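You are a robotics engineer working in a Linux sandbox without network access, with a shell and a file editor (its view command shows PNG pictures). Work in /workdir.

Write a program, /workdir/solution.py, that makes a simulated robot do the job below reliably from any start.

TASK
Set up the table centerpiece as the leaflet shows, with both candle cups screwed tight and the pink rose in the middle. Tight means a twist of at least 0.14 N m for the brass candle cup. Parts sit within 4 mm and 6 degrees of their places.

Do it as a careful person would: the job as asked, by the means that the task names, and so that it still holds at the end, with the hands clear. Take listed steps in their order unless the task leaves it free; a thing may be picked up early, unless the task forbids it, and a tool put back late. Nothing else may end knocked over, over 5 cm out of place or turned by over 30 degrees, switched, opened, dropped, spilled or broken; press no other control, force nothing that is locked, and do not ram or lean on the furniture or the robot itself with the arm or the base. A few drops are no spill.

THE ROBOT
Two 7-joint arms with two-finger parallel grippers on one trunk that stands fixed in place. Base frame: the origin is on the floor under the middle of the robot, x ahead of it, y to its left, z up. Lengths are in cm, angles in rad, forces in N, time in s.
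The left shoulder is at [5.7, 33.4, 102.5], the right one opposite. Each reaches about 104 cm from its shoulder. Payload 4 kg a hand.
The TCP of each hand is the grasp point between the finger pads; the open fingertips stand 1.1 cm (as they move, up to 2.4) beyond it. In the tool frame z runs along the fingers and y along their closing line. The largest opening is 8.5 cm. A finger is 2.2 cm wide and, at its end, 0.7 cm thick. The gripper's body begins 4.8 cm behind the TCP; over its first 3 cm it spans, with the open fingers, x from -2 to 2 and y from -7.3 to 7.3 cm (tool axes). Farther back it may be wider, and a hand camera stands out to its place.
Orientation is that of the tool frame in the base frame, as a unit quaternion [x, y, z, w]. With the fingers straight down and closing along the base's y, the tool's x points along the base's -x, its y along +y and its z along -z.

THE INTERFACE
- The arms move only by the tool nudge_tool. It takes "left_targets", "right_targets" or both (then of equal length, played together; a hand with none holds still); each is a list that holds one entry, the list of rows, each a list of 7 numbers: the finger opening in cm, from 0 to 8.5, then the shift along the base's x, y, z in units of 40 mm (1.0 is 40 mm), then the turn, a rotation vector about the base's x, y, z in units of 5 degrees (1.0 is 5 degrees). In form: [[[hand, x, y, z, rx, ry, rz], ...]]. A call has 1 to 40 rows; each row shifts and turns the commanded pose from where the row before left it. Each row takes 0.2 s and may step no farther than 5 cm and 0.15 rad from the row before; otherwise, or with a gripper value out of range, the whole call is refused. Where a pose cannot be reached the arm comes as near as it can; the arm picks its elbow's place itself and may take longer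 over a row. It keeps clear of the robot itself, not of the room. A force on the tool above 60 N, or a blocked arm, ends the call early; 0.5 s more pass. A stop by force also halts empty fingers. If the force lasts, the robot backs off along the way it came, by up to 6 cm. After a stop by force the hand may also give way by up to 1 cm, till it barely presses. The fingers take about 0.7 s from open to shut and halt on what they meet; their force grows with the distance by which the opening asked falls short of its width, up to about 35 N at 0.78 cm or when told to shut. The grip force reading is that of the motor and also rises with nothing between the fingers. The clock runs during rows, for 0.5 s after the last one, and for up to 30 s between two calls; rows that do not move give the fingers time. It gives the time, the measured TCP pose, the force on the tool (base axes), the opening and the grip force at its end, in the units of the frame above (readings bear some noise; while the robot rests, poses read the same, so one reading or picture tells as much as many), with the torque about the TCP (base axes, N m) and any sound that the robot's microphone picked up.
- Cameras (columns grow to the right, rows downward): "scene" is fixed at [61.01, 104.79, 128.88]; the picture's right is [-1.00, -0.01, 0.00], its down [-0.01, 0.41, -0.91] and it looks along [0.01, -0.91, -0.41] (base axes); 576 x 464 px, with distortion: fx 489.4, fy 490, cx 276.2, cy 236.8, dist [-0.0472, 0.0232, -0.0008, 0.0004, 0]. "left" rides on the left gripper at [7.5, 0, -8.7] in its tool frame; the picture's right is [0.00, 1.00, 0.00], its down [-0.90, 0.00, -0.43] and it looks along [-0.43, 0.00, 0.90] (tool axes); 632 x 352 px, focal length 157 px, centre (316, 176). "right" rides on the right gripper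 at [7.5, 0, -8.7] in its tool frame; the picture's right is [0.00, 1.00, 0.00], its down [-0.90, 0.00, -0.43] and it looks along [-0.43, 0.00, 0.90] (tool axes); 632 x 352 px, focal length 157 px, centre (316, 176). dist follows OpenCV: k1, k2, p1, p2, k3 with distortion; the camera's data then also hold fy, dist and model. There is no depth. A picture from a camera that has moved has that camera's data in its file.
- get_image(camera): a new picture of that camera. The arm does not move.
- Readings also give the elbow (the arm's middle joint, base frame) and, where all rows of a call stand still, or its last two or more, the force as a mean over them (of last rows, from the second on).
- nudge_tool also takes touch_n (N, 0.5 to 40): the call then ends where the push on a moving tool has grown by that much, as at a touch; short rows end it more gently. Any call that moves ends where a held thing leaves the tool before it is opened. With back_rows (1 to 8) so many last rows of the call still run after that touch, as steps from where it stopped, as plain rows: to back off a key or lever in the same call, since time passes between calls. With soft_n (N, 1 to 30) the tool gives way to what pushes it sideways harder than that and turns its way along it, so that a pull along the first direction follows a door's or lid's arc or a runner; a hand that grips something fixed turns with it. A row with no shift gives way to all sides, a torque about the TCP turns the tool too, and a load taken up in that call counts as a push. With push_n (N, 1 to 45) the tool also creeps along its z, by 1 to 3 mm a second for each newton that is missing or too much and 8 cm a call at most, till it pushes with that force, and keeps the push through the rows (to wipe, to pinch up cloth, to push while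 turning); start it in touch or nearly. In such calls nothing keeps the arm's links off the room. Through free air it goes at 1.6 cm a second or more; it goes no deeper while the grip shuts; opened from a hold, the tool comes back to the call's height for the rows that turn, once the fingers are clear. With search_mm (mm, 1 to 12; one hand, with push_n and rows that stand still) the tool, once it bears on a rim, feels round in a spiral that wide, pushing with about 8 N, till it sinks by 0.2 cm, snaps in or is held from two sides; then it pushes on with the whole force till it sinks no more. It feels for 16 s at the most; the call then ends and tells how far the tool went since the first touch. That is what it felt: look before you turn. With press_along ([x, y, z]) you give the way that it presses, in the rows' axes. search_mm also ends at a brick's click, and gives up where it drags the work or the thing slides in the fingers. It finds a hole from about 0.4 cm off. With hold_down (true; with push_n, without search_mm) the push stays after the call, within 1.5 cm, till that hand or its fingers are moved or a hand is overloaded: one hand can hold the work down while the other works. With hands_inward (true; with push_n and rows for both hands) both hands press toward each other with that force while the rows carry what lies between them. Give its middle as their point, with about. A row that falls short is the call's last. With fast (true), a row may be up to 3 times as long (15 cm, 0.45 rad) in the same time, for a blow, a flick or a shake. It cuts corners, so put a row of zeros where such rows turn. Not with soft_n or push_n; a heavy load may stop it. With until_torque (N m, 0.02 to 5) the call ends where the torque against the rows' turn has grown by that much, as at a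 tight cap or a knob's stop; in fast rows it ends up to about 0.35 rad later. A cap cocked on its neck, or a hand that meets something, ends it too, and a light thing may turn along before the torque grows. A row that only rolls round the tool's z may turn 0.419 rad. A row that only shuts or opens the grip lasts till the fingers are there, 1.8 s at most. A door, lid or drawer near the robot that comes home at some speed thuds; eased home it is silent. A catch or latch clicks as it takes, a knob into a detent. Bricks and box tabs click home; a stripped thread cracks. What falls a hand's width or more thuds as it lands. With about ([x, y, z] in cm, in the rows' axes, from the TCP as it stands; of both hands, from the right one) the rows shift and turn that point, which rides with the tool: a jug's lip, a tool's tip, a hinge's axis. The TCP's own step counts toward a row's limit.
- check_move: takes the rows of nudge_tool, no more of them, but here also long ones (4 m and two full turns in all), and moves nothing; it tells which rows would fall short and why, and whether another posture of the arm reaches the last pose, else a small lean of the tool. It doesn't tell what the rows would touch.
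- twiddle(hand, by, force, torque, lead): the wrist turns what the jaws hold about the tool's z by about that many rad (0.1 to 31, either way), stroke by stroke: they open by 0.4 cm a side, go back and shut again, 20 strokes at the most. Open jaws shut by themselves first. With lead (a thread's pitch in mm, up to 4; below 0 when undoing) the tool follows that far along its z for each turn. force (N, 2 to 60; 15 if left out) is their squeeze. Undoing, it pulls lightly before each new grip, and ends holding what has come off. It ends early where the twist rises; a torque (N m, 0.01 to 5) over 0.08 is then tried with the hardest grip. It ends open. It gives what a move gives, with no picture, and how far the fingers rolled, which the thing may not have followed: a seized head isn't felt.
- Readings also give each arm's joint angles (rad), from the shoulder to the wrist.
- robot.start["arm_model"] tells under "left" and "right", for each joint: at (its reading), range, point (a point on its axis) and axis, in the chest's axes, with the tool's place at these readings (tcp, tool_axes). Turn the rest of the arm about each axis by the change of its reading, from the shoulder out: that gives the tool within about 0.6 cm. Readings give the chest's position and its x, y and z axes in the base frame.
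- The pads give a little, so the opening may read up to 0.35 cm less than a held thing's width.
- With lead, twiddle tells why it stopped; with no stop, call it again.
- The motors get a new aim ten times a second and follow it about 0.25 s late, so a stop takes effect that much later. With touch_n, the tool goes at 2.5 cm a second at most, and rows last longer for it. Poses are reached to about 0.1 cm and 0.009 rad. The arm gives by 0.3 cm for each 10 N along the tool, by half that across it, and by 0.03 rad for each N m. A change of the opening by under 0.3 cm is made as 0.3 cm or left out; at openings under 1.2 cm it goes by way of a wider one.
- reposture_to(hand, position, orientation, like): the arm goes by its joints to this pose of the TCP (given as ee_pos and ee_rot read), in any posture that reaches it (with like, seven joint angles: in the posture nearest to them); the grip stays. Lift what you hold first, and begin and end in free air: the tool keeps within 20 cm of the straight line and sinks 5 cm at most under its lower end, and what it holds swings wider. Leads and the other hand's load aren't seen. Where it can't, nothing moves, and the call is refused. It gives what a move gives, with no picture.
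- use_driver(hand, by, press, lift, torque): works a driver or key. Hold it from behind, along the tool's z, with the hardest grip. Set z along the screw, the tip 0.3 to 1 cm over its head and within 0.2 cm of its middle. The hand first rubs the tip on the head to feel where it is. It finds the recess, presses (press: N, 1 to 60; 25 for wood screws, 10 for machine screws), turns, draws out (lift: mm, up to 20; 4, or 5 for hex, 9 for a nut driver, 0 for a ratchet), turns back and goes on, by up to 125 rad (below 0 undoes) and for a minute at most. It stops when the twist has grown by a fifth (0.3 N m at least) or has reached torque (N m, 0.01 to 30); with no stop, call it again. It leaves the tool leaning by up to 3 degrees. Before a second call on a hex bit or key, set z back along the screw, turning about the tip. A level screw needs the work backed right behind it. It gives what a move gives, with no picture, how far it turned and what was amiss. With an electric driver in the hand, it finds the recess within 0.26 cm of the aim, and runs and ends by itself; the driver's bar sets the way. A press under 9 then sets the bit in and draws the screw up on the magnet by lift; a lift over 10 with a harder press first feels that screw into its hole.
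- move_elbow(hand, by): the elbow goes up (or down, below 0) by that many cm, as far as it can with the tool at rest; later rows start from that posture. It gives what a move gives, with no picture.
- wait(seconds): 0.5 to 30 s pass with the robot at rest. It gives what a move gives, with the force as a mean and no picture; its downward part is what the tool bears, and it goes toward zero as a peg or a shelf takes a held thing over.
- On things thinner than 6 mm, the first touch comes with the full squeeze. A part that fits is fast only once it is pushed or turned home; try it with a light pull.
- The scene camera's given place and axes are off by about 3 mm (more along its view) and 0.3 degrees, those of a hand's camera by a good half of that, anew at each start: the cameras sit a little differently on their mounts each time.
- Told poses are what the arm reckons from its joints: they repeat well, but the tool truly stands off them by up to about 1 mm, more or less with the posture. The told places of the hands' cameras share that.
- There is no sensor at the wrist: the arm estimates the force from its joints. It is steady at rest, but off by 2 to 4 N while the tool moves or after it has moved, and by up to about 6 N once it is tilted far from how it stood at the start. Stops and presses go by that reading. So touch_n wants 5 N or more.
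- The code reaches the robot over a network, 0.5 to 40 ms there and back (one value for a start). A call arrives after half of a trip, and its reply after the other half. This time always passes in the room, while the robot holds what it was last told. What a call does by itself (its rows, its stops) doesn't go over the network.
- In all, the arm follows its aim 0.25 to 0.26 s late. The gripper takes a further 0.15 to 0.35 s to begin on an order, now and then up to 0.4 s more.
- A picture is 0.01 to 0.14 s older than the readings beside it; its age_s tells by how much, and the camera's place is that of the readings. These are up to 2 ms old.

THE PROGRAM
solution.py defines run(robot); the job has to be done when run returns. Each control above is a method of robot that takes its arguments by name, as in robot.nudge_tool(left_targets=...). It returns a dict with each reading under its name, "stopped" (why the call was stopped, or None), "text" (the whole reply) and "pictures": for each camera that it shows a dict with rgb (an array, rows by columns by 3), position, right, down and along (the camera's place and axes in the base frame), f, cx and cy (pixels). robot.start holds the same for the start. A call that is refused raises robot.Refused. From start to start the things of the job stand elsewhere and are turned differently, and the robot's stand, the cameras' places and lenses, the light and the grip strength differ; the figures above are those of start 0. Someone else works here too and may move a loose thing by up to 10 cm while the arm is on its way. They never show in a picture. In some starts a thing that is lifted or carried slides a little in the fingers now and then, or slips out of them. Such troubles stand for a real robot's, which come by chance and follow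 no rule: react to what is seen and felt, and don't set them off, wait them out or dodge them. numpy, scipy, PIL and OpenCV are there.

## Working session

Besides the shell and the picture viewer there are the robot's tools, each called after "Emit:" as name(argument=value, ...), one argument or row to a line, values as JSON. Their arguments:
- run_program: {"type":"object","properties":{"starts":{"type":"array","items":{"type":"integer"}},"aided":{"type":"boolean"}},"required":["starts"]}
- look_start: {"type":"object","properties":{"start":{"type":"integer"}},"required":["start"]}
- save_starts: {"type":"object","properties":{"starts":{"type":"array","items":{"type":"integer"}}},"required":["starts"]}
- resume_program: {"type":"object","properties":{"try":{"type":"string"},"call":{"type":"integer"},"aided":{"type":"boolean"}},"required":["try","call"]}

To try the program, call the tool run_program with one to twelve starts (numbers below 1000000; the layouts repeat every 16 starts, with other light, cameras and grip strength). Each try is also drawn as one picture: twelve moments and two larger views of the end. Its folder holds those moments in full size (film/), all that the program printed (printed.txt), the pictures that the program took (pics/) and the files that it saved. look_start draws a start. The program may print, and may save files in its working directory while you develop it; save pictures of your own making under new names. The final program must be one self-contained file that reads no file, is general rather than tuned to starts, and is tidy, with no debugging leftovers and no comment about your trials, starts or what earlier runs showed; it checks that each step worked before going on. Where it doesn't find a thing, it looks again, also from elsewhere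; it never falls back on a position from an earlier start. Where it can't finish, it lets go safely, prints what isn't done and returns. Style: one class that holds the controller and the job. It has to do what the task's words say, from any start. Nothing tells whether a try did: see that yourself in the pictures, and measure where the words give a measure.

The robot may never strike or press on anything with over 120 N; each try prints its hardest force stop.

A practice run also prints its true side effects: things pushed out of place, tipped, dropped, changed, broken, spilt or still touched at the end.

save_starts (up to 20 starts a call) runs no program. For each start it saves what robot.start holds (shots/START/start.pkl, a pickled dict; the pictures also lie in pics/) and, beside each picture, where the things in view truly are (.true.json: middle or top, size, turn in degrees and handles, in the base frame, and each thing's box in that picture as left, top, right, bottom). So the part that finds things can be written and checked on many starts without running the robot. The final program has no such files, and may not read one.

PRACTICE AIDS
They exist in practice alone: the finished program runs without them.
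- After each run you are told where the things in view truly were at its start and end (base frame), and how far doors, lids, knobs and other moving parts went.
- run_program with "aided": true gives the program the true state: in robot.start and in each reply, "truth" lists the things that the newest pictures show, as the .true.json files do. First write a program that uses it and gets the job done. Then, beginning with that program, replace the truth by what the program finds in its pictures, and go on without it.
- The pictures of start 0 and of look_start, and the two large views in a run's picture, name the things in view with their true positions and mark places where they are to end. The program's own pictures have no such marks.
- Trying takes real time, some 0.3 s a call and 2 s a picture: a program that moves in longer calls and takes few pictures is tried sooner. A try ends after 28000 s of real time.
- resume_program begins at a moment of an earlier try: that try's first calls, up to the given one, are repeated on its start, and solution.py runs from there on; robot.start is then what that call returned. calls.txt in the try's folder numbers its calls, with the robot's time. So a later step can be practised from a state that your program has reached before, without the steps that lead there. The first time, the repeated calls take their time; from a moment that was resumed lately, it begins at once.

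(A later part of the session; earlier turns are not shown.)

```bash
cd /workdir && sed -n 1,420p src/c_job.py
```

```text
# ---------------------------------------------------------------- ways to hold and to mount the parts

# For each kind, in the leaflet's order: its places along the base; the heights over the table of its foot when it
# first meets its seat, below which it counts as in, and when it is home; the opening that clears it; the openings
# read while it is held; how far off it has to look in the fingers for the pictures to be believed; and how far
# aside it is tried when it lands on the rim.
STEPS = {
    "cup": Record(places=STUDS, entry=4.5, sunk=4.25, home=BOARD, opening=4.8, widths=(1.8, 3.4), play=0.45, miss=0.35),
    "tube": Record(places=HOLES, entry=BOARD, sunk=2.6, home=1.2, opening=4, widths=(1.7, 2.5), play=0.3, miss=0.2),
    "candle": Record(places=STUDS, entry=7.3, sunk=6.4, home=5.1, opening=3.8, widths=(1.1, 2.4), play=0.18, miss=0.2),
    "rose": Record(places=HOLES, entry=10.0, sunk=6.5, home=1.8, opening=3, widths=(0.12, 0.9), play=0, miss=0.4),
}
HOLDS = {"cup": "candle", "tube": "rose"}
THREAD_TURNS, THREAD_DEPTH = 3.0, 0.4
TIGHT = 0.24
# How a rose is leant toward the rim of its tube before it is let go, and between which leans it rests on that rim
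# with its foot near the tube's middle (degrees).
SET_LEAN, LEAST_LEAN, MOST_LEAN = 2.6, 1.8, 5.0
# The leans and bites with which the fingertips stay off the table when they take a lying tube or candle.
OFF_THE_TABLE = ((45, 0.1), (60, 0.35), (90, 0.7), (120, 0.35), (135, 0.1))


def grasps(kind):
    """Ways to hold a part: the tool's pose in the part's frame, a cost, and the arc of a screwing stroke.

    The pads meet the part's axis at a height, with the fingertips a bite beyond it and the tool at a lean to it.
    """
    if kind == "cup":
        strokes = ((0, 180, 0), (0, 90, 1), (15, 120, 0.5), (15, 60, 1.5), (28, 90, 1.2), (28, 60, 1.8),
                   (28, 30, 3.2), (40, 60, 2.5), (48, 30, 4), (62, 30, 7), (76, 30, 9))
        ways = [(1.6 + 0.9 * np.cos(np.radians(lean)) + 1.1 * np.sin(np.radians(lean)), lean, 0.9, cost, arc)
                for lean, arc, cost in strokes] + [(0.1, 180, 0.9, 3, 30), (-0.15, 165, 0.9, 3, 30)]
    elif kind == "tube":
        ways = [(6.8, 15, 1.2, 0, 0), (6.8, 30, 1.2, 0.3, 0), (6.8, 45, 1.2, 0.6, 0), (6.8, 62, 1.2, 0.6, 0),
                (7.0, 76, 1.2, 1, 0), (7.0, 76, 0.55, 3, 0), (7.3, 88, 0.75, 2, 0)]
        ways += [(height, lean, bite, 4, 0) for height in (2, 4.4, 6.8) for lean, bite in OFF_THE_TABLE]
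    elif kind == "candle":
        ways = [(11, 28, 1.2, 1, 0), (9.5, 45, 1.2, 0.3, 0), (8.5, 60, 1.2, 0, 0), (8.5, 74, 1.2, 0.2, 0),
                (10.5, 82, 0.9, 1.2, 0), (8, 87, 0.6, 2.5, 0)]
        ways += [(height, lean, bite - 0.1, 4, 0) for height in (4, 8.5) for lean, bite in OFF_THE_TABLE]
    else:
        ways = [(height, lean, bite, a + b + c, 0)
                for height, a in ((12, 0), (12.8, 0.8), (10.5, 0.8), (8.5, 4), (6.8, 6))
                for lean, b in ((72, 0.6), (84, 0), (94, 0.5), (102, 1.5)) for bite, c in ((0.9, 0), (0.5, 1.5))]
    tip = fingertip(np.mean(STEPS[kind].widths))
    return [Record(tool=shift(z=height) @ aim(0, np.radians(lean)) @ turn(Z, roll) @ shift(z=bite - tip),
                   cost=cost + (0.7 if roll else 0), arc=np.radians(arc))
            for height, lean, bite, cost, arc in ways for roll in ((0, np.pi) if lean else (0,))]


def part_balls(kind):
    """Balls that cover a part, in its own frame."""
    balls = []
    for radius, low, high in PARTS[kind].drums:
        if high - low < radius:
            balls += [(*point, 0.3) for point in ring(radius - 0.3, (low + high) / 2, 20)]
        else:
            inset = min(radius, (high - low) / 2)
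            count = int((high - low - 2 * inset) / max(radius, 0.6)) + 2
            balls += [(0, 0, z, radius) for z in np.linspace(low + inset, high - inset, count)]
    return np.array(balls)


def tool_gaps(poses, balls, solids):
    """The least gap to the solids or the table of balls that ride on each pose."""
    cover = carried(poses, balls)
    return np.minimum(clearance(cover, solids), (cover[..., Z] - cover[..., 3]).min(-1) - TABLE)


def look_pose(x, y, azimuth, lean, height=31.0):
    return shift(x, y, TABLE + height) @ aim(np.radians(azimuth), np.radians(lean))


REST = {"left": look_pose(42, 50, 5, 15, 33), "right": look_pose(42, -30, 15, 12, 33)}
SURVEY = {"right": ((46, -20, 17, 28), (60, -22, 10, 22), (58, -4, 20, 25), (44, -2, -25, 20), (42, -24, 30, 14)),
          "left": ((50, 38, 0, 28), (43, 20, -45, 18), (58, 26, -45, 28), (68, 8, -20, 22), (80, 22, -15, 28),
                   (88, 38, 0, 35), (78, 48, -20, 35), (64, 48, -45, 32))}
# The robot's own mast and shoulder plate, and the side of the room that the elbows keep out of.
KEEP_OUT = [block(shift(-5, 0, 100), (12, 12, 100)), block(shift(0, 0, 60), (17, 48, 16)),
            block(shift(50, -98, 100), (100, 50, 100))]
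MOUNT_SPREADS = {"left": np.repeat([0.2, 0.003], 3), "right": np.repeat([0.2, 0.003], 3),
                 "scene": np.array([0.3, 0.3, 0.6, 0.006, 0.006, 0.006])}
DRIFT, IN_FINGERS = np.repeat([0.1, 0.001], 3), np.array([0.5, 0.04, 0.5, 0.008, 0.15, 0.008])
AZIMUTHS = np.radians(np.arange(0, 360, 12))
MOST_SETBACKS, MOST_IN_A_ROW, MOST_RESETS = 24, 8, 7


class Centerpiece:
    """Finds the parts, plans and drives both arms, and mounts one part after the other.

    A step that goes wrong raises RuntimeError; the table is then looked over again and the work goes on.
    """

    def __init__(self, robot):
        self.robot, self.state = robot, robot.start
        self.opening = {hand: min(self.state[hand + "_width"], 8.5) for hand in HANDS}
        self.corrections, self.calibrated = {camera: np.eye(4) for camera in MOUNT_SPREADS}, False
        self.furnishings, self.loose, self.mounted = [], [], {}
        self.held, self.table = None, block(shift(70, 15, TABLE - 2.5), (60, 80, 2.5))
        self.surveys = self.streak = 0
        self.bad_leans = {spot: [] for spot in HOLES}
        self.random = np.random.default_rng(0)

    # ------------------------------------------------------------ readings and plain moves

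    def tcp(self, hand):
        return pose_of(self.state, hand)

    def joints(self, hand):
        return np.array(self.state[hand + "_joint angles"])

    def holds(self, hand):
        return self.held is not None and self.held.hand == hand

    def call(self, control, **arguments):
        """Runs one of the robot's controls and checks that a held part is still held."""
        self.state = getattr(self.robot, control)(**arguments)
        if self.held:
            hand, part = self.held.hand, self.held.part
            part.pose = self.tcp(hand) @ self.held.hold
            if self.state[hand + "_width"] < STEPS[part.kind].widths[0]:
                self.held = None
                raise RuntimeError(f"the {part.kind} slipped out of the fingers")

    def move(self, hand, keys, stride=3.0, sweep=0.11, **guards):
        """Goes through key poses in straight lines; with guards, tells whether the tool was held up on the way."""
        for stops in (list(keys), [keys[-1]]):
            path = through([self.tcp(hand)] + stops, stride, sweep)
            steps, vectors = difference(path[:-1], path[1:])
            rows = np.column_stack([np.full(len(steps), self.opening[hand]), steps / 4, np.degrees(vectors) / 5])
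            for batch in np.array_split(rows, (len(rows) + 39) // 40):
                self.call("nudge_tool", **{hand + "_targets": [batch.tolist()]}, **guards)
                if self.state["stopped"] and guards:
                    return True
                if self.state["stopped"]:
                    raise RuntimeError(f"the {hand} arm was stopped: {self.state['stopped']}")
            step, vector = difference(self.tcp(hand), keys[-1])
            if length(step) < 0.7 and length(vector) < 0.07:
                return False
            if "touch_n" in guards:
                return True
        raise RuntimeError(f"the {hand} arm fell short")

    def grip(self, hand, opening):
        self.opening[hand] = float(opening)
        self.call("nudge_tool", **{hand + "_targets": [[[float(opening), 0, 0, 0, 0, 0, 0]] * 2]})

    # ------------------------------------------------------------ what is where

    @property
    def base(self):
        return self.furnishings[0]

    def place_of(self, kind, spot):
        return self.base.pose @ shift(spot, 0, STEPS[kind].home)

    def standing(self):
        """All things but the one in a hand."""
        return self.furnishings + self.loose + list(self.mounted.values())

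    def occluders(self, seen_through=None):
        return [(thing, solid) for thing in self.standing() if thing is not seen_through for solid in solids_of(thing)]

    def obstacles(self, ignore=()):
        solids = [solid for thing, solid in self.occluders() if not any(thing is other for other in ignore)]
        return KEEP_OUT + (solids or [block(shift(70, 15, TABLE), (40, 60, 22))])

    def tool_balls(self, hand):
        """Balls that cover a hand as it is now, with what it holds."""
        balls = hand_balls(self.state[hand + "_width"])
        if self.holds(hand):
            balls = np.concatenate([balls, carried(self.held.hold, part_balls(self.held.part.kind))])
        return balls

    # ------------------------------------------------------------ planning

    @staticmethod
    def strain(hand, track, path, solids, margin=1.0):
        """How awkward joint tracks are; infinite where one falls short, nears a limit or closes in on a solid."""
        frames = forward(hand, track)
        links = link_balls(frames)
        rooms = joint_room(track)
        gaps = np.minimum(clearance(links, solids), (links[..., Z] - links[..., 3]).min(-1) - TABLE)
        room, gap, jump = rooms.min(-1), gaps.min(-1), np.abs(np.diff(track, axis=-2)).max((-1, -2))
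        sound = ((length(frames[7][..., :3, 3] - path[..., :3, 3]).max(-1) < 0.2) & (jump < 0.45)
                 & (room > np.minimum(0.13, rooms[..., 0] - 0.02))
                 & (gap > (margin if margin > 1 else np.minimum(margin, gaps[..., 0] - 0.3))))
        cost = (3 * ramp(room, 0.5, 0.13) + ramp(gap, 6, 1) + 2 * ramp(jump, 0.2, 0.45)
                + 0.25 * np.abs(track[..., [2, 4]]).max(-2).sum(-1))
        return np.where(sound, cost, np.inf)

    def routes(self, hand, keys, groups, opening, solids, costs=0.0, margin=0.25, keep=4):
        """The cheapest route of each group, out of candidates given as stacks of key poses."""
        keys = np.stack(np.broadcast_arrays(*keys))
        balls = hand_balls(opening)
        # Setbacks in a row shuffle the costs, so that other routes get their turn.
        costs = costs + 1.5 * max(self.streak - 1, 0) * self.random.random(groups.shape)
        reach = length(wrist_offset(hand, keys))
        chosen = np.flatnonzero((reach.max(0) < REACH) & (reach.min(0) > 28) & np.isfinite(costs))
        for key in keys:
            cover = carried(key[chosen], balls)
            clear = (cover[..., Z] - cover[..., 3]).min(-1) > TABLE - 3
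            clear[clear] = clearance(cover[clear], [self.table]) > 0.2
            clear[clear] = clearance(cover[clear], solids) > margin
            chosen = chosen[clear]
        if not len(chosen):
            return {}
        gap = clearance(carried(through(keys[:, chosen], 2.5, 0.25), balls), solids).min(-1)
        first = keys[0, chosen]
        overhead = clearance(carried(shift(z=np.arange(3, 16, 3))[:, None] @ first, balls), solids).min(0)
        facing = (unit(wrist_offset(hand, first)[:, :2]) * (first[:, :2, X] + first[:, :2, Z])).sum(-1)
        costs = (costs[chosen] + 4 * ramp(gap, margin + 1.5, margin) ** 2 + 4 * ramp(overhead, 2.5, 1)
                 + 0.4 * (1 - facing) + ramp(reach.max(0)[chosen], REACH - 3, REACH))
        order = [i for i in np.argsort(costs) if gap[i] > margin]
        order = [i for group in np.unique(groups) for i in [i for i in order if groups[chosen[i]] == group][:keep]]
        if not order:
            return {}
        chosen, costs = chosen[order], costs[order]
        paths = through(keys[:, chosen], 2.5, 0.12)
        postures = np.stack([inverse(hand, paths[:, 0], swivel, flip)
                             for swivel in (-0.5, 0, 0.5, 1.0) for flip in (1, -1)], 1)
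        which, how = np.nonzero(joint_room(postures) > 0.2)
        if not len(which):
            return {}
        tracks = follow(hand, postures[which, how], paths[which])
        totals = costs[which] + self.strain(hand, tracks, paths[which], solids, margin=1.5)
        best = {}
        for k in np.argsort(totals):
            i = chosen[which[k]]
            if np.isfinite(totals[k]) and groups[i] not in best:
                best[groups[i]] = Record(hand=hand, index=i, cost=totals[k], keys=keys[:, i], path=paths[which[k]],
                                         track=tracks[k], opening=opening)
        return best

    @staticmethod
    def hovering(hand, pose):
        """A route of a single pose, with the elbow on top."""
        return Record(hand=hand, path=pose[None], track=follow(hand, inverse(hand, pose, 0.0, 1), pose[None]))

    def around(self, hand, ignore=()):
        """The obstacles for one arm while the other rests."""
        other = OTHER[hand]
        return self.obstacles(ignore) + arm_solids(other, self.hovering(other, REST[other]).track[0])

    def pick_routes(self, hand, part, ways, ignore=()):
        """For each way to hold a part, the best route: look, look closer, grasp, lift."""
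        others = [solid for thing in self.loose + self.furnishings[3:] for solid in solids_of(thing)
                  if not any(thing is other for other in (part, *ignore))]
        rise = shift(z=np.arange(0.4, 9, 0.4)) @ part.pose
        if clearance(carried(rise, part_balls(part.kind)), others).min() < -0.3:
            return {}
        turns = turn(Z, AZIMUTHS)
        grasp = (part.pose @ turns @ np.array([way.tool for way in ways])[:, None]).reshape(-1, 4, 4)
        near = grasp @ shift(z=-6)
        groups = np.repeat(np.arange(len(ways)), len(turns))
        opening = STEPS[part.kind].opening
        crowded = clearance(carried(grasp, hand_balls(opening)), solids_of(part)) < 0.15
        return self.routes(hand, [shift(z=7) @ near, near, grasp, shift(z=9) @ grasp], groups, opening,
                           self.around(hand, (part, *ignore)), np.where(crowded, np.inf, 0))

    def set_routes(self, hand, kind, ways, target, spot, ignore=()):
        """For each way to hold a part, the best route to a place: above, home, (stroke,) back, up."""
        step = STEPS[kind]
        rise = 4.0 if spot is None else step.entry - step.home + 2.5
        others = [solid for thing in self.loose for solid in solids_of(thing)
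                  if not any(thing is other for other in ignore)]
        if clearance(carried(shift(z=np.arange(0, rise + 4)) @ target, part_balls(kind)), others).min() < 0.4:
            return {}
        turns = turn(Z, AZIMUTHS)
        tools = np.array([way.tool for way in ways])[:, None]
        home = (target @ turns @ tools).reshape(-1, 4, 4)
        above = shift(z=rise + 4) @ home
        if spot is not None:
            home = shift(z=np.repeat([self.short_of_home(kind, way.tool) for way in ways], len(turns))) @ home
        keys = [above, home]
        if kind == "cup" and spot is not None:
            arcs = np.array([way.arc for way in ways])[:, None]
            keys += [(target @ turn(Z, AZIMUTHS - share * arcs) @ tools).reshape(-1, 4, 4)
                     for share in (0.5, 1, 0.5, 0)]
        back = home @ shift(z=-6)
        routes = self.routes(hand, keys + [back, shift(z=5) @ back], np.repeat(np.arange(len(ways)), len(turns)),
                             step.opening, self.around(hand, ignore))
        for group, route in routes.items():
            route.spot, route.target, route.arc = spot, target, ways[group].arc
        return routes

    @staticmethod
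    def short_of_home(kind, tool):
        """How far a rose that is held low on its stem has to slide by itself, as the fingers stay over the tube."""
        pads = place(tool, np.array([[0, 0, 1.5]]))[0, Z]
        return max(10.2 - pads, 0) if kind == "rose" else 0.0

    def open_spots(self, part):
        spots = [spot for spot in STEPS[part.kind].places if (part.kind, spot) not in self.mounted]
        return [spot for spot in spots if part.kind != "rose" or part.pink == (spot == 0)]

    def plans(self, parts, targets, ignore=()):
        """The best grasp and routes for each part, hand and target; a target is a pose and its spot on the base."""
        kind, found = parts[0].kind, []
        ways = grasps(kind)
        for hand in HANDS:
            picks = [self.pick_routes(hand, part, ways, ignore) for part in parts]
            usable = sorted({group for routes in picks for group in routes})
            for target, spot in targets if usable else ():
                leaving = parts if len(parts) == 1 else []
                sets = self.set_routes(hand, kind, [ways[i] for i in usable], target, spot, (*ignore, *leaving))
                for part, routes in zip(parts, picks):
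                    options = [(routes[i].cost + sets[k].cost + ways[i].cost, i, k) for k, i in enumerate(usable)
                               if i in routes and k in sets and (spot is None or spot in self.open_spots(part))]
                    if options:
                        cost, i, k = min(options)
                        found.append(Record(part=part, cost=cost, way=ways[i], pick=routes[i], set=sets[k]))
        return sorted(found, key=lambda plan: plan.cost)

    def free_places(self, part, tip, height):
        """Poses in which a part could wait on a bare patch of the table, the roomiest first."""
        spots = self.base.pose @ shift(*grid(np.arange(-24, 46, 3), np.arange(-18, 19, 2), [0]).T)
        rest = turn(Y, np.radians(tip))
        rest = shift(-rest[X, Z] * np.mean(PARTS[part.kind].shows), 0, height) @ rest
        rest = turn(Z, AZIMUTHS if tip else [0]) @ rest
        poses, middles = (spots[:, None] @ rest).reshape(-1, 4, 4), np.repeat(spots[:, :2, 3], len(rest), 0)
        balls = carried(poses, part_balls(part.kind)[::-3])
        room = np.minimum(clearance(balls, self.obstacles([part])), 7)
        overhang = (np.abs(local(self.table.pose, balls[..., :3])) - self.table.half)[..., :2].max((-1, -2))
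        remote = length(balls[..., :2].mean(-2) - [55, 10]) / 15
        costs = np.where((room > 1.8) & (overhang < -3), remote - room, np.inf)
        found = []
        while len(found) < 10 and np.isfinite(costs.min()):
            k = costs.argmin()
            found.append((poses[k], None))
            costs[(length(middles - middles[k]) < 7) & (poses[:, :3, Z] @ poses[k, :3, Z] > 0.7)] = np.inf
        return found

    def choose(self, kind):
        """The next part to carry and how: to the base, or else out of the way or into better reach."""
        parts = [part for part in self.loose if part.kind == kind and self.open_spots(part)]
        if not parts:
            raise RuntimeError(f"no {kind} is in sight")
        spots = sorted({spot for part in parts for spot in self.open_spots(part)})
        targets = [(self.place_of(kind, spot), spot) for spot in spots]
        plans = self.plans(parts, targets)
        if plans:
            # The part whose best plan is the most awkward goes first, while there is the most room.
            best = [next(plan for plan in plans if plan.part is part) for part in parts
                    if any(plan.part is part for plan in plans)]
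            part = max(best, key=lambda plan: plan.cost).part
            return min((plan for plan in plans if plan.part is part),
                       key=lambda plan: plan.cost - 0.05 * plan.set.target[X, 3])
        ends = np.array([part.pose[:3, 3] for part in parts] + [target[:3, 3] for target, _ in targets])

        def remoteness(thing):
            return min(distance(solid, ends).min() for solid in solids_of(thing))

        def helps(plan):
            """Whether a part can go to the base once the thing is where the plan takes it."""
            before, plan.part.pose = plan.part.pose, plan.set.target
            found = self.plans(parts, targets)
            plan.part.pose = before
            return bool(found)

        others = sorted((thing for thing in self.loose if thing.kind != kind), key=remoteness)[:3]
        blockers = [other for other in others if self.plans(parts, targets, [other])]
        if not blockers and self.plans(parts, targets, others):
            blockers = others
        detours = []
        for thing in blockers + parts:
            for rest in RESTS[thing.kind]:
                for plan in self.plans([thing], self.free_places(thing, *rest))[:8]:
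                    if helps(plan):
                        return plan
                    detours.append((plan.part.pose[Z, Z] - plan.set.target[Z, Z] + self.random.random() / 3, plan))
        if not detours:
            raise RuntimeError(f"no {kind} can be brought to its place")
        return min(detours, key=lambda pair: pair[0])[1]

    # ------------------------------------------------------------ travelling

    @staticmethod
    def passable(path, balls, solids, margin):
        """Whether the tool keeps a margin along a path, or at least gains room from both of its ends on."""
        gaps = tool_gaps(path, balls, solids)
        run = np.concatenate([[0], np.cumsum(length(np.diff(path[:, :3, 3], axis=0)))])
        needed = np.minimum(gaps[0] + 0.1 * (run - 4).clip(0), gaps[-1] + 0.1 * (run[-1] - run - 4).clip(0)) - 0.2
        return (gaps > np.minimum(needed, margin)).all()

    def straight_way(self, route, solids):
        """Key poses that lead up, across and down to a route and leave the arm in a good posture for it, or None."""
        hand, goal = route.hand, route.path[0]
        here, onward = self.tcp(hand), np.concatenate([route.path[:1], route.path])
        planned = self.strain(hand, np.concatenate([route.track[:1], route.track]), onward, solids)
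        for level in max(here[Z, 3], goal[Z, 3]) + np.array([0, 4, 8, 13, 19, 26]):
            keys = [raised(hand, here, level), raised(hand, goal, level), goal]
            path = through([here] + keys)
            if self.passable(path, self.tool_balls(hand), solids, 2.5):
                track = follow(hand, self.joints(hand), path)
                if (np.isfinite(self.strain(hand, track, path, solids))
                        and self.strain(hand, follow(hand, track[-1], onward), onward, solids) < planned + 0.6):
                    return keys
        return None

    def ladder(self, hand, joints, solids):
        """The postures well clear of everything that lifting the tool straight up leads to, each with the rise."""
        pose, balls, found = forward(hand, joints)[7], self.tool_balls(hand), []
        for rise in (0, 5, 10, 16, 24):
            path = through([pose, raised(hand, pose, pose[Z, 3] + rise)])
            track = follow(hand, joints, path)
            if (tool_gaps(path[-1], balls, solids) > 4 and self.passable(path, balls, solids, 2.5)
                    and np.isfinite(self.strain(hand, track, path, solids))):
                found.append((rise, track[-1]))
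        return found

    def swinging_way(self, route, solids):
        """Postures to swing through, from one above the hand to one above the start of a route, or None."""
        hand = route.hand
        pairs = sorted(itertools.product(self.ladder(hand, self.joints(hand), solids),
                                         self.ladder(hand, route.track[0], solids)),
                       key=lambda pair: pair[0][0] + pair[1][0])
        if not pairs:
```

```bash
cd /workdir && sed -n 420,720p src/c_job.py
```

```text
        if not pairs:
            return None
        for spread in (0, 0.2, 0.4, 0.6, 0.9):
            chosen = np.arange(40 if spread else len(pairs)) % len(pairs)
            starts, ends = (np.array([pairs[i][side][1] for i in chosen]) for side in (0, 1))
            middles = (starts + ends) / 2 + self.random.normal(0, spread, starts.shape)
            tracks = np.hstack([np.linspace(starts, middles, 25, axis=1), np.linspace(middles, ends, 25, axis=1)])
            paths = forward(hand, tracks)[7]
            gaps = tool_gaps(paths, self.tool_balls(hand), solids).min(-1)
            costs = self.strain(hand, tracks, paths, solids) + 0.05 * chosen + 3 * ramp(gaps, 9, 3.5)
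            best = np.where(gaps > 3.5, costs, np.inf).argmin()
            if gaps[best] > 3.5 and np.isfinite(costs[best]):
                return [starts[best]] + [middles[best]] * bool(spread) + [ends[best]]
        return None

    def swing(self, hand, start, end):
        """Turns the joints evenly from one posture to another, in pieces small enough for the controller."""
        span, pose = np.abs(end - start).max(), forward(hand, end)[7]
        if span < 0.7:
            try:
                self.call("reposture_to", hand=hand, position=pose[:3, 3].tolist(), like=end.tolist(),
                          orientation=Rotation.from_matrix(pose[:3, :3]).as_quat().tolist())
                if self.state["stopped"]:
                    raise RuntimeError(f"the {hand} arm was stopped: {self.state['stopped']}")
                return
            except self.robot.Refused:
                if span < 0.1:
                    raise
        self.swing(hand, start, (start + end) / 2)
        self.swing(hand, (start + end) / 2, end)

    def go(self, route):
        """Brings a hand to the start of a route if there is a clear way; tells whether there was one."""
        hand = route.hand
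        solids = self.obstacles() + arm_solids(OTHER[hand], self.joints(OTHER[hand]))
        keys = self.straight_way(route, solids)
        if not keys:
            postures = self.swinging_way(route, solids)
            if not postures:
                return False
            self.move(hand, [forward(hand, postures[0])[7]])
            for start, end in zip(postures, postures[1:]):
                self.swing(hand, start, end)
        self.move(hand, keys or [route.path[0]])
        return True

    def travel(self, route):
        """Brings a hand to the start of a route, if need be by way of an easy posture high over the table."""
        easy = self.hovering(route.hand, look_pose(50, 24 * SIDE[route.hand], 0, 25, 42))
        if not (self.go(route) or (self.go(easy) and self.go(route))):
            raise RuntimeError(f"the {route.hand} arm has no clear way")

    def rest(self, hand):
        """Takes a hand out of the way, and first the other one if that bars it."""
        route = self.hovering(hand, shift(z=6 * self.holds(hand)) @ REST[hand])
        if length(self.tcp(hand)[:3, 3] - route.path[0, :3, 3]) > 1 and not self.go(route):
            self.go(self.hovering(OTHER[hand], shift(z=6 * self.holds(OTHER[hand])) @ REST[OTHER[hand]]))
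            self.travel(route)

    # ------------------------------------------------------------ looking

    def view(self, camera):
        picture = self.robot.get_image(camera=camera)["pictures"][camera]
        balls = [arm_balls(hand, self.joints(hand), hand_balls(self.state[hand + "_width"])) for hand in HANDS]
        return make_view(camera, picture, np.concatenate(balls), self.corrections[camera])

    def tour(self):
        """Pictures of the whole table from both hands; each later tour stands a little elsewhere and lower."""
        views = []
        aside = (0, 0) if not self.surveys else 4 * np.array([np.cos(2.4 * self.surveys), np.sin(2.4 * self.surveys)])
        for hand in ("right", "left"):
            self.rest(OTHER[hand])
            for x, y, azimuth, lean in SURVEY[hand]:
                heights = np.array([25, 28, 31, 36, 42] if self.surveys else [31, 31])
                poses = np.array([look_pose(x + aside[0], y + aside[1], azimuth, lean, height) for height in heights])
                solids = self.around(hand)
                gaps = clearance(carried(poses, self.tool_balls(hand)), solids)
                routes = self.routes(hand, [poses, poses], np.zeros(len(poses), int), 8.5, solids,
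                                     np.where(gaps > 3, heights / 10, np.inf))
                if routes:
                    self.travel(routes[0])
                    self.call("wait", seconds=0.5)
                    views.append(self.view(hand))
        self.rest("left")
        self.surveys += 1
        return views + [self.view("scene")]

    @staticmethod
    def slack(thing, spread=1.0):
        """How far a thing at rest may be off: boards and upright parts only slide, others may also tilt."""
        if thing.kind not in PARTS:
            return thing.pose, np.array([spread, spread, 0.02, 1e-4, 1e-4, spread / 15])
        middle, head = middle_of(thing), thing.pose @ shift(z=ROSE_HEAD)
        if abs(thing.pose[Z, Z]) < 0.995:
            if thing.kind == "rose" and head[Z, 3] < TABLE + HEAD_RADIUS + 0.2:
                return shift(*head[:3, 3]), spread * np.array([1, 1, 0.005, 0.1, 0.1, 0.1])
            return middle, spread * np.array([1, 1, 1, 0.1, 0.1, 1e-4])
        tilt = 0.02 if thing.kind == "rose" else 0.003
        return middle, np.array([spread, spread, 0.03, tilt, tilt, 1e-4])

    def stand(self, part):
        """Gives an upright part, or the head of a lying rose, the height of what it rests on."""
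        head = (part.pose @ shift(z=ROSE_HEAD))[:3, 3]
        if part.pose[Z, Z] > 0.995:
            step, ground = STEPS[part.kind], np.append(part.pose[:2, 3], TABLE + 1)
            sunk = [distance(solids_of(board)[0], ground) < 0 for board in self.furnishings[:3]]
            seated = any(length(local(self.base.pose, ground)[:2] - [spot, 0]) < 1.3 for spot in step.places)
            in_rack = {"rose": 0.6, "cup": BOARD}.get(part.kind, 1.2)
            part.pose[Z, 3] = TABLE + (step.home if seated else BOARD if sunk[0] else in_rack * any(sunk))
        elif part.pose[Z, Z] < -0.995:
            part.pose[Z, 3] = TABLE + PARTS[part.kind].drums[-1][2]
        elif part.kind == "rose" and head[Z] < TABLE + HEAD_RADIUS + 1.3:
            head[Z] = TABLE + HEAD_RADIUS
            part.pose = along(head, head - middle_of(part)[:3, 3]) @ shift(z=-ROSE_HEAD)

    def find_boards(self, views):
        """Finds the furnishings; of a board's known place and a new one, that which fits the edges better wins."""
        found = find_furnishings(views)
        if self.furnishings:
            if found[0].pose[:3, X] @ self.base.pose[:3, X] < 0:
                found[0].pose = found[0].pose @ turn(Z, np.pi)
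            boards, others = self.furnishings[:3] + found[:3], [p for p in self.occluders() if p[0].kind not in BOARDS]
            for board in boards:
                refine([board], views, others, [self.slack(board, 2)], (6, 4, 3, 2))
            boards.sort(key=lambda board: -board.support)
            racks = [board for board in boards if board.kind == "rack"]
            second = next(rack for rack in racks if length(rack.pose[:3, 3] - racks[0].pose[:3, 3]) > 14)
            found = [next(board for board in boards if board.kind == "base"), racks[0], second,
                     max(found[3], self.furnishings[3], key=lambda leaflet: min(leaflet.score, 0.4))]
        if min(thing.score for thing in found) < 0.25:
            raise RuntimeError("the base, a rack or the leaflet is not in sight")
        self.furnishings = found

    def survey(self):
        """Looks the table over and finds all things anew; tells whether every part is accounted for."""
        views = self.tour()
        self.find_boards(views)
        self.loose, boards = [], self.furnishings[:3]
        spreads = {camera: spread / (3 if self.calibrated else 1) for camera, spread in MOUNT_SPREADS.items()}
        refine(boards, views, [pair for pair in self.occluders() if pair[0].kind not in PARTS],
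               [self.slack(board, 2) for board in boards], (6, 4, 3, 2, 2), spreads)
        self.table = find_table(views, [solids_of(board)[0] for board in boards])
        for (kind, spot), part in self.mounted.items():
            part.pose = self.place_of(kind, spot)
        for kind, spot in reversed(list(self.mounted)):
            if (HOLDS.get(kind), spot) not in self.mounted and not self.sits(kind, spot, views):
                del self.mounted[kind, spot]
        for kind, step in STEPS.items():
            wanted = len(step.places) - sum(thing.kind == kind for thing in self.standing())
            wanted -= self.held is not None and self.held.part.kind == kind
            self.loose += self.find(kind, wanted, views) if wanted else []
        corrections = refine(boards + self.loose, views, self.occluders(),
                             [self.slack(thing) for thing in boards + self.loose], (3, 2, 2), spreads)
        if not self.calibrated:
            self.corrections, self.calibrated = corrections, True
        count = len(self.loose) + len(self.mounted) + (self.held is not None)
        return count == sum(len(step.places) for step in STEPS.values())

    def find(self, kind, wanted, views):
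        """Up to a number of loose parts of one kind that the pictures bear out."""
        solids = [solid for thing, solid in self.occluders() if thing.kind not in PARTS or thing.kind == kind]
        solids.append(block(shift(z=-0.6) @ self.table.pose, self.table.half))
        found = []
        for part in find_parts(views, kind, wanted + 1, solids):
            self.stand(part)
            refine([part], views, self.occluders(), [self.slack(part)], (4, 3, 2, 2))
            if len(found) < wanted:
                self.orient(part, views)
            twin = any(distance(solids_of(other)[0], middle_of(part)[:3, 3]) < 0.7 for other in found)
            if part.score > 0.3 and part.support > 0.35 and part.score + part.support > 0.9 and not twin:
                part.pink = kind == "rose" and seen_share(views, "pink", head_points(part.pose)) > 0.25
                found.append(part)
        return sorted(found, key=lambda part: -part.score)[:wanted]

    def orient(self, part, views):
        """Settles which way round a fallen part lies."""
        middle = middle_of(part)
        if part.kind == "cup" and part.support < 0.7:
            tips = grid(AZIMUTHS[::2], np.radians([48, 114, 180]), [0])
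            starts = middle @ turn(Z, tips[:, 0]) @ turn(Y, tips[:, 1]) @ np.linalg.inv(middle) @ part.pose
            slack = (middle, np.array([1, 1, 1, 0.1, 0.1, 0.1]))
            refine_from(part, [part.pose, *starts], views, self.occluders(), slack)
        elif part.kind == "rose" and part.support < 0.6:
            other = Record(kind="rose", pose=middle @ turn(Y, np.pi) @ np.linalg.inv(middle) @ part.pose)
            self.stand(other)
            refine([other], views, self.occluders(), [self.slack(other)], (4, 3, 2, 2))
            if other.matched > part.matched and other.support > part.support:
                part.pose, part.support = other.pose, other.support
        elif part.kind == "candle" and part.pose[Z, Z] < 0.9:
            slides = shift(z=np.arange(-3, 3.1, 1.5))
            starts = [*part.pose @ slides, *turned_over(part) @ slides]
            refine_from(part, starts, views, self.occluders(), self.slack(part))
        elif part.kind == "tube" and part.pose[Z, Z] < 0.9:
            solids = [solid for _, solid in self.occluders()]
            part.pose = max(part.pose, turned_over(part), key=lambda pose: end_contrast(views, pose, solids))
        elif part.kind == "tube" and distance(solids_of(self.base)[0], part.pose[:3, 3]) < 0:
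            part.pose = turned_over(part) if bottom_up(views, part.pose) else part.pose

    def sits(self, kind, spot, views):
        """Whether the pictures show a mounted part in its seat; a rose that leans badly counts as loose again."""
        part, home = self.mounted[kind, spot], self.place_of(kind, spot)
        views, solids = [copy(view) for view in views], self.occluders(self.mounted.get(("tube", spot)))
        rim, spreads = shift(z=STEPS[kind].entry - STEPS[kind].home), np.array([0.5, 0.5, 0.2, 0.1, 0.1, 1e-4])
        leans = spin(ring(0.075, 0, 6)) if kind == "rose" else np.eye(4)[None]
        refine_from(part, home @ leans, views, solids, (home @ rim, spreads))
        refine([part, copy(self.base)], views, solids, [(part.pose @ rim, spreads), self.slack(self.base, 0.1)],
               (2, 2, 2), dict.fromkeys(MOUNT_SPREADS, DRIFT))
        offset = np.linalg.inv(home @ rim) @ part.pose @ rim
        lean = np.degrees(np.arccos(min(offset[Z, Z], 1)))
        seated = (part.support > 0.25 and length(offset[:3, 3]) < 1.0 and lean < 10
                  and not (part.doubtful and bottom_up(views, home)))
        if seated and kind == "rose" and not LEAST_LEAN < lean < MOST_LEAN and len(self.bad_leans[spot]) < MOST_RESETS:
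            self.bad_leans[spot].append(np.sign(lean - SET_LEAN) * unit(part.pose[:3, Z] * [1, 1, 0]))
            self.loose.append(self.mounted.pop((kind, spot)))
        else:
            part.pose = home
        return seated

    def sight(self, part, hand):
        """Corrects where a loose part lies on the table, from a hand's close picture and the scene's."""
        before = part.pose
        slack = (shift(*middle_of(part)[:3, 3]), np.array([0.3, 0.3, 0.03, 0.002, 0.002, 0.03]))
        refine([part], [self.view(hand), self.view("scene")], self.occluders(), [slack], (6, 4, 3, 2))
        if part.support < 0.38:
            part.pose = before
            raise RuntimeError(f"the {part.kind} is no longer where it was")

    def watch(self, route):
        """Sends the free hand to where its camera sees a held part and its place from the side; tells if it did."""
        hand = OTHER[route.hand]
        kind = self.held.part.kind
        target = route.target[:3, 3] + [0, 0, STEPS[kind].entry - STEPS[kind].home + 4]
        options = grid(AZIMUTHS, np.radians([45, 60, 75]), (15, 21, 28, 38))
        poses = shift(*target) @ aim(options[:, 0], options[:, 1]) @ shift(z=-options[:, 2])
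        lenses = place(poses, np.array([[7.5, 0, -8.7]]))
        sight = target + (lenses - target) * np.linspace(0.1, 0.9, 24)[:, None]
        tool = carried(shift(z=-4) @ route.path[0], hand_balls(self.state[route.hand + "_width"]))
        blind = (length(sight[:, :, None] - tool[:, :3]) < tool[:, 3] + 0.5).any((1, 2))
        for thing, solid in self.occluders():
            blind |= distance(solid, sight).min(-1) < 0.3
        sideways = np.abs(unit(lenses[:, 0] - target) @ route.path[0, :3, Y])
        solids = self.obstacles() + [solid for joints in route.track[::5] for solid in arm_solids(route.hand, joints)]
        found = self.routes(hand, [poses, poses], np.arange(len(poses)) // 12, self.opening[hand], solids,
                            options[:, 2] / 10 + 3 * (1 - sideways) + 4 * blind, margin=5)
        return any(self.go(post) for post in sorted(found.values(), key=lambda post: post.cost))

    def gauge(self, cameras, with_base=False):
        """Measures how the held part sits in the fingers; tells whether its foot is not where it was thought to be."""
        hand, part = self.held.hand, self.held.part
        views = [self.view(camera) for camera in cameras]
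        spreads = {camera: DRIFT for camera in cameras if camera != hand}
        pads, assumed = self.tcp(hand) @ shift(z=1.3), part.pose
        slack = (pads, IN_FINGERS)
        slacks = [slack, self.slack(self.base, 0.1 if with_base else 0.005)]
        refine([part, self.base], views, self.occluders(), slacks, (8, 6, 4, 3, 2, 2), spreads)
        if self.base.support < 0.3:
            raise RuntimeError("the base is no longer where it was")

        def retry(starts):
            held = np.linalg.inv(starts)[:, Z] @ pads[:, 3] < PARTS[part.kind].drums[0][2] + 0.3
            refine_from(part, [part.pose, *starts[held]], views, self.occluders(), slack)

        if part.support < 0.5:
            slides = grid((-1.5, 0), (-0.8, 0, 0.8), np.radians(np.arange(-21, 22, 7)))
            moves = pads @ shift(z=slides[:, 1]) @ turn(Y, slides[:, 2]) @ np.linalg.inv(pads)
            retry(moves @ assumed @ shift(z=slides[:, 0]))
        # A slide along the part shows only at its ends, so that several are tried, and the first hold too.
        retry(np.array([*part.pose @ shift(z=np.arange(-4, 0, 0.8)), self.tcp(hand) @ self.held.grasped]))
        ends = place(np.linalg.inv(assumed) @ part.pose, grid([0], [0], (0, PARTS[part.kind].drums[-1][2])))
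        # The fingers' own centring is truer than the pictures, but for a slide along the part or a clear tilt.
        if length(ends[:, :2]).max() < STEPS[part.kind].play:
            part.pose = assumed @ shift(z=ends[0, Z])
        self.held.hold = np.linalg.inv(self.tcp(hand)) @ part.pose
        return length(part.pose[:2, 3] - assumed[:2, 3]) > 0.2 or abs(ends[0, Z]) > 0.4

    def tube_offset(self, spot, cameras):
        """Measures a held rose and the tube round it in the same pictures; gives how far aside to set its foot."""
        hand, rose = self.held.hand, self.held.part
        home, views = self.place_of("tube", spot), [self.view(camera) for camera in cameras]
        tube = Record(kind="tube", pose=home)
        slacks = [(self.tcp(hand) @ shift(z=1.3), IN_FINGERS / 4), (home, np.array([0.3, 0.3, 0.05, 2e-3, 2e-3, 1e-4]))]
        refine([rose, tube], views, self.occluders(self.mounted["tube", spot]), slacks, (3, 2, 2),
               {camera: DRIFT for camera in cameras if camera != hand})
        self.held.hold = np.linalg.inv(self.tcp(hand)) @ rose.pose
        # Where a rose leant badly the last time, its foot stood off the middle, which is made good.
        return (tube.pose[:3, 3] - home[:3, 3]) * [1, 1, 0] + 0.1 * sum(self.bad_leans[spot][-1:])

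    # ------------------------------------------------------------ the steps of the job

    def prepare(self, route):
        """Brings an empty hand to the start of a route, opened as that needs, with the other one out of the way."""
        self.rest(OTHER[route.hand])
        if abs(self.opening[route.hand] - route.opening) > 0.1:
            self.grip(route.hand, route.opening)
        self.travel(route)

    def pick(self, plan):
        route, part = plan.pick, plan.part
        hand, step = route.hand, STEPS[part.kind]
        self.prepare(route)
        tool = np.linalg.inv(part.pose) @ route.keys[2]
```

```bash
cd /workdir && sed -n 720,990p src/c_job.py
```

```text
        tool = np.linalg.inv(part.pose) @ route.keys[2]
        self.sight(part, hand)
        self.move(hand, [part.pose @ tool @ shift(z=-6)], stride=2)
        self.sight(part, hand)
        grasp = part.pose @ tool
        self.move(hand, [grasp @ shift(z=-4.5)], stride=1)
        if self.move(hand, [grasp], stride=0.5, touch_n=9) and length(self.tcp(hand)[:3, 3] - grasp[:3, 3]) > 0.3:
            self.move(hand, [grasp @ shift(z=-6)], stride=1.5)
            raise RuntimeError(f"the fingers met something on their way to the {part.kind}")
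        self.grip(hand, 0)
        if not step.widths[0] < self.state[hand + "_width"] < step.widths[1]:
            self.grip(hand, step.opening)
            self.move(hand, [grasp @ shift(z=-6)], stride=1.5)
            raise RuntimeError(f"the fingers did not close on the {part.kind}")
        self.loose = [other for other in self.loose if other is not part]
        part.doubtful = part.kind == "tube" and part.pose[Z, Z] < 0.9
        # The jaws have centred the part between them.
        hold = np.linalg.inv(self.tcp(hand)) @ part.pose
        axis = hold[:3, Z] * [1, 0, 1]
        hold[:3, :3] = spin(np.cross(hold[:3, Z], unit(axis)))[:3, :3] @ hold[:3, :3]
        hold[:3, 3] = (np.linalg.inv(self.tcp(hand)) @ grasp @ np.linalg.inv(tool))[:3, 3] * [1, 0, 1]
        self.held = Record(hand=hand, part=part, hold=hold, grasped=hold, failures=0, aside=plan.set.spot is None)
        self.move(hand, [shift(z=4) @ self.tcp(hand)], stride=0.8)
        self.move(hand, [shift(z=9) @ grasp], stride=1.5)

    def route_for_held(self, wish=None):
        """The best route for the held part as it sits now: to the base, or else to a bare patch of the table."""
        hand, part = self.held.hand, self.held.part
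        tool = np.linalg.inv(self.held.hold)
        arcs = (180, 120, 90, 60, 30) if part.kind == "cup" else (0,)
        ways = [Record(tool=tool, arc=np.radians(arc), cost=120 / max(arc, 1)) for arc in arcs]
        spots = [] if self.held.aside or self.held.failures > 1 else self.open_spots(part)
        wished = [] if wish is None else [(wish.target if wish.spot is None else self.place_of(part.kind, wish.spot),
                                           wish.spot)]
        patches = (self.free_places(part, *rest) for rest in RESTS[part.kind])
        for targets in itertools.chain([wished, [(self.place_of(part.kind, spot), spot) for spot in spots]], patches):
            found = [(route.cost + ways[group].cost, route) for target, spot in targets
                     for group, route in self.set_routes(hand, part.kind, ways, target, spot).items()]
            if found:
                return min(found, key=lambda pair: pair[0])[1]
        raise RuntimeError(f"there is no place within reach for the held {part.kind}")

    def tool_over(self, target, like):
        """The tool pose, close to another, that puts the held part in a target pose whatever its own turn."""
        pose = like @ self.held.hold
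        tilt = np.cross(pose[:3, Z], target[:3, Z])
        pose = spin(unit(tilt) * np.arctan2(length(tilt), pose[:3, Z] @ target[:3, Z])) @ pose
        pose[:3, 3] = target[:3, 3]
        return pose @ np.linalg.inv(self.held.hold)

    def let_go(self, hand, part):
        self.held = None
        self.grip(hand, STEPS[part.kind].opening)
        back = self.tcp(hand) @ shift(z=-6)
        self.move(hand, [back], stride=1.2)
        self.move(hand, [shift(z=5) @ back])

    def put_aside(self, route):
        hand, part = self.held.hand, self.held.part
        self.travel(route)
        self.move(hand, [self.tool_over(shift(z=2) @ route.target, route.keys[1])], stride=1, touch_n=8)
        self.move(hand, [self.tool_over(shift(z=-0.05) @ route.target, route.keys[1])], stride=0.2, touch_n=5)
        self.let_go(hand, part)
        self.loose.append(part)

    def over(self, route, height, aside=(0, 0, 0), lean=0.0):
        """The tool pose that puts the held part's foot at a height over the table, leaning ahead, above its seat."""
        foot = (self.base.pose @ shift(route.spot, 0, height))[:3, 3] + aside
        ahead = unit(route.keys[1][:3, Z] * [1, 1, 0])
        return self.tool_over(along(foot, np.tan(np.radians(lean)) * ahead + [0, 0, 1]), route.keys[1])

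    def foot_height(self):
        return self.held.part.pose[Z, 3] - self.base.pose[Z, 3]

    def lower(self, route, aside, force=7):
        """Lowers the held part gently till it bears."""
        step = STEPS[self.held.part.kind]
        self.move(route.hand, [self.over(route, step.entry + 0.5, aside)], stride=0.4, touch_n=9)
        self.move(route.hand, [self.over(route, step.home - 0.6, aside)], stride=0.15, touch_n=force)

    def lower_cup(self, route, aside):
        """The drop onto the thread is too small to be seen, so the stud's top is felt first, beside the bore."""
        hand, step = route.hand, STEPS["cup"]
        beside = 0.75 * unit(route.keys[1][:3, Y] * [1, 1, 0])
        self.move(hand, [self.over(route, step.entry + rise, beside) for rise in (0.7, -1)], stride=0.15, touch_n=9)
        felt = shift(z=step.entry - self.foot_height()) @ self.held.part.pose
        self.held.hold = np.linalg.inv(self.tcp(hand)) @ felt
        self.move(hand, [self.over(route, step.entry + 0.5, beside)], stride=0.4)
        self.lower(route, aside, force=9)
        # A cup that has caught part way down needs a second push; one that stays on top has to feel for the stud.
        if self.foot_height() >= step.sunk - 0.15:
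            self.move(hand, [self.over(route, step.home - 0.6, aside)], stride=0.15, touch_n=9)
        if self.foot_height() >= step.sunk:
            self.call("nudge_tool", **{hand + "_targets": [[[0] * 7] * 2]}, push_n=9, search_mm=6,
                      press_along=[0, 0, -1])
            if "sank" not in (self.state["stopped"] or ""):
                self.move(hand, [self.over(route, step.entry + 1, aside)], stride=0.3)

    def lower_rose(self, route, aside, cameras):
        """A rose that topples onto the rim kicks its foot aside, so it is leant toward the rim while it is held."""
        hand, step = route.hand, STEPS["rose"]
        depth = step.home + self.short_of_home("rose", np.linalg.inv(self.held.hold))
        self.move(hand, [self.over(route, step.entry + 0.5, aside)], stride=0.4, touch_n=9)
        keys = [self.over(route, step.entry - 1, aside), self.over(route, depth + 1.5)]
        if not self.move(hand, keys, stride=0.3, touch_n=6):
            foot = self.tube_offset(route.spot, cameras) + 0.05 * unit(route.keys[1][:3, Z] * [1, 1, 0])
            self.move(hand, [self.over(route, depth + 0.7, foot, SET_LEAN)], stride=0.2, touch_n=6)
            self.move(hand, [self.over(route, depth + 0.1, foot, SET_LEAN)], stride=0.1, touch_n=6)

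    def insert(self, route, cameras):
        """Lowers the held part into its seat, trying round about where it lands on the rim."""
        hand, kind = self.held.hand, self.held.part.kind
        step = STEPS[kind]
        self.gauge(cameras, with_base=True)
        self.move(hand, [self.over(route, step.entry + 3)], stride=1, touch_n=9)
        for aside in [np.zeros(3), np.zeros(3), *ring(step.miss, 0, 6)[[0, 3, 1, 4, 2, 5]]]:
            for _ in range(3):
                self.move(hand, [self.over(route, step.entry + 1.2, aside)], stride=0.6, touch_n=9)
                if not self.gauge(cameras):
                    break
            if kind == "cup":
                self.lower_cup(route, aside)
            elif kind == "rose":
                self.lower_rose(route, aside, cameras)
            else:
                self.lower(route, aside)
            if self.foot_height() < step.sunk:
                return
            self.move(hand, [shift(z=step.entry + 2 - self.foot_height()) @ self.tcp(hand)], stride=0.5)
        self.held.failures += 1
        self.move(hand, [self.over(route, step.entry + 6)], stride=1)
        raise RuntimeError(f"the {kind} does not go into its place")

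    def mount(self, route):
        hand, part = self.held.hand, self.held.part
        self.travel(route)
        cameras = [hand, "scene"] + ([OTHER[hand]] if self.watch(route) else [])
        self.insert(route, cameras)
        self.held, self.mounted[part.kind, route.spot] = None, part
        part.turns, part.done = 0.0, part.kind != "cup"
        try:
            if not part.done:
                self.screw(hand, part, route.arc)
        finally:
            self.let_go(hand, part)
        if not self.sits(part.kind, route.spot, [self.view(camera) for camera in cameras]):
            raise RuntimeError(f"the {part.kind} was not seen in its place")

    def screw(self, hand, cup, arc):
        """Turns a cup down its stud stroke by stroke, till a tight twist no longer turns it, time after time."""
        start, axis, first, miss = self.tcp(hand), cup.pose[:3, 3], cup.turns, np.zeros(3)
        # Fingers that rub on the cup's dish would turn it back, so the later holds are a little higher.
        higher = shift(z=0.15) @ start
        least_width = max(self.state[hand + "_width"] - 0.3, STEPS["cup"].widths[0])

        def angle():
            change = self.tcp(hand)[:3, :3] @ start[:3, :3].T
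            return arc / 2 + wrap(np.arctan2(change[X, Y], change[X, X]) - arc / 2)

        def stroke(end, **guards):
            begin = angle()
            angles = np.linspace(begin, end, int(abs(end - begin) / 0.105) + 2)[1:]
            poses = shift(*axis) @ turn(Z, -angles) @ shift(*-axis) @ start
            # The joints lag one way on a stroke and the other way back, so only half of the last miss is made good.
            stopped = self.move(hand, shift(*miss / 2) @ poses, sweep=0.14, **guards)
            miss[:] = 0 if stopped else (self.tcp(hand) - poses[-1])[:3, 3]
            cup.turns += max(angle() - begin, 0) / (2 * np.pi)
            if self.state[hand + "_ft_force"][Z] > 12 or self.state[hand + "_width"] < least_width:
                raise RuntimeError("the fingers have lost their place on the cup")
            return stopped

        stalls = late_stops = 0
        for _ in range(int(4 * np.pi * THREAD_TURNS / arc) + 50):
            before = angle()
            seating = cup.turns + (arc - before) / (2 * np.pi) > THREAD_TURNS - 0.1
            stopped = stroke(arc, until_torque=TIGHT if seating else 0.6)
            # The friction of the joints also sets off a stop now and then, but only once the hand has turned.
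            stalls = stalls + 1 if stopped and angle() < before + 0.05 else 0
            # In a weak grip a tight cup slips a little before each stop.
            late_stops += stopped and cup.turns > THREAD_TURNS
            room = angle() < arc - 0.15
            firm = room and (stalls >= (3 if cup.turns > THREAD_TURNS - 0.1 else 6) or late_stops >= 7)
            if firm or cup.turns > first + THREAD_TURNS + 1:
                # The hand springs back after a stop, so the last twist is a plain one.
                stroke(min(angle() + 0.15, arc))
                # A cup that never felt firm gets a second hold.
                cup.done = firm or first > 0
                return
            if not room:
                self.grip(hand, STEPS["cup"].opening - 0.6)
                start = higher
                stroke(0)
                self.grip(hand, 0)
        raise RuntimeError("the cup does not turn down its stud")

    def tighten(self, spot):
        """Takes a new hold of a cup that sits on its stud, and goes on screwing it down."""
        cup, ways = self.mounted["cup", spot], grasps("cup")
        highest = shift(z=THREAD_DEPTH) @ self.place_of("cup", spot)
        found = [(route.cost + ways[group].cost, route) for hand in HANDS
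                 for group, route in self.set_routes(hand, "cup", ways, highest, spot, [cup]).items()]
        if not found:
            raise RuntimeError("the cup on its stud is out of reach")
        route = min(found, key=lambda pair: pair[0])[1]
        self.prepare(route)
        self.move(route.hand, [route.keys[1]], stride=0.5, touch_n=9)
        try:
            self.grip(route.hand, 0)
            self.screw(route.hand, cup, route.arc)
        finally:
            self.let_go(route.hand, cup)

    def missing(self):
        """The places that are not done yet, in the leaflet's order."""
        done = [key for key, part in self.mounted.items() if part.done]
        return [(kind, spot) for kind, step in STEPS.items() for spot in step.places if (kind, spot) not in done]

    def advance(self):
        """Moves one part; tells whether that is on the base now, with no doubt about which of its ends is up."""
        wish = None
        if not self.held:
            kind, spot = self.missing()[0]
            if (kind, spot) in self.mounted:
                self.tighten(spot)
                return True
            plan = self.choose(kind)
            self.pick(plan)
            wish = plan.set
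        self.rest(OTHER[self.held.hand])
        part, route = self.held.part, self.route_for_held(wish)
        (self.put_aside if route.spot is None else self.mount)(route)
        return route.spot is not None and not part.doubtful

    def give_up(self):
        """Sets down what a hand still holds on a bare patch of the table, and draws both hands back."""
        for _ in range(3):
            with suppress(RuntimeError, self.robot.Refused):
                if self.held:
                    self.held.aside = True
                    self.put_aside(self.route_for_held())
        for hand in HANDS:
            with suppress(RuntimeError, self.robot.Refused):
                self.rest(hand)
        left = ", ".join(f"the {kind} at {spot:+.1f} cm" for kind, spot in self.missing())
        print(f"Not done, counted from the middle of the base: {left or 'the last check'}.")
        if self.held:
            print(f"The {self.held.hand} hand still holds a {self.held.part.kind}, for want of a safe place for it.")

    def work(self):
        """Mounts part after part, and looks the table over at first, after each detour or setback, and at the end."""
        setbacks, known = 0, False
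        while setbacks < MOST_SETBACKS and self.streak < MOST_IN_A_ROW:
            try:
                if not known and not self.survey():
                    self.survey()
                if not self.missing():
                    print("The centerpiece is set up.")
                    return
                if self.advance():
                    known = bool(self.missing()) and all(part.done for part in self.mounted.values())
                    self.streak = 0
                    continue
            except (RuntimeError, self.robot.Refused) as trouble:
                print(f"Setback: {trouble}.")
            setbacks, known, self.streak = setbacks + 1, False, self.streak + 1
        self.give_up()


def run(robot):
    Centerpiece(robot).work()
```

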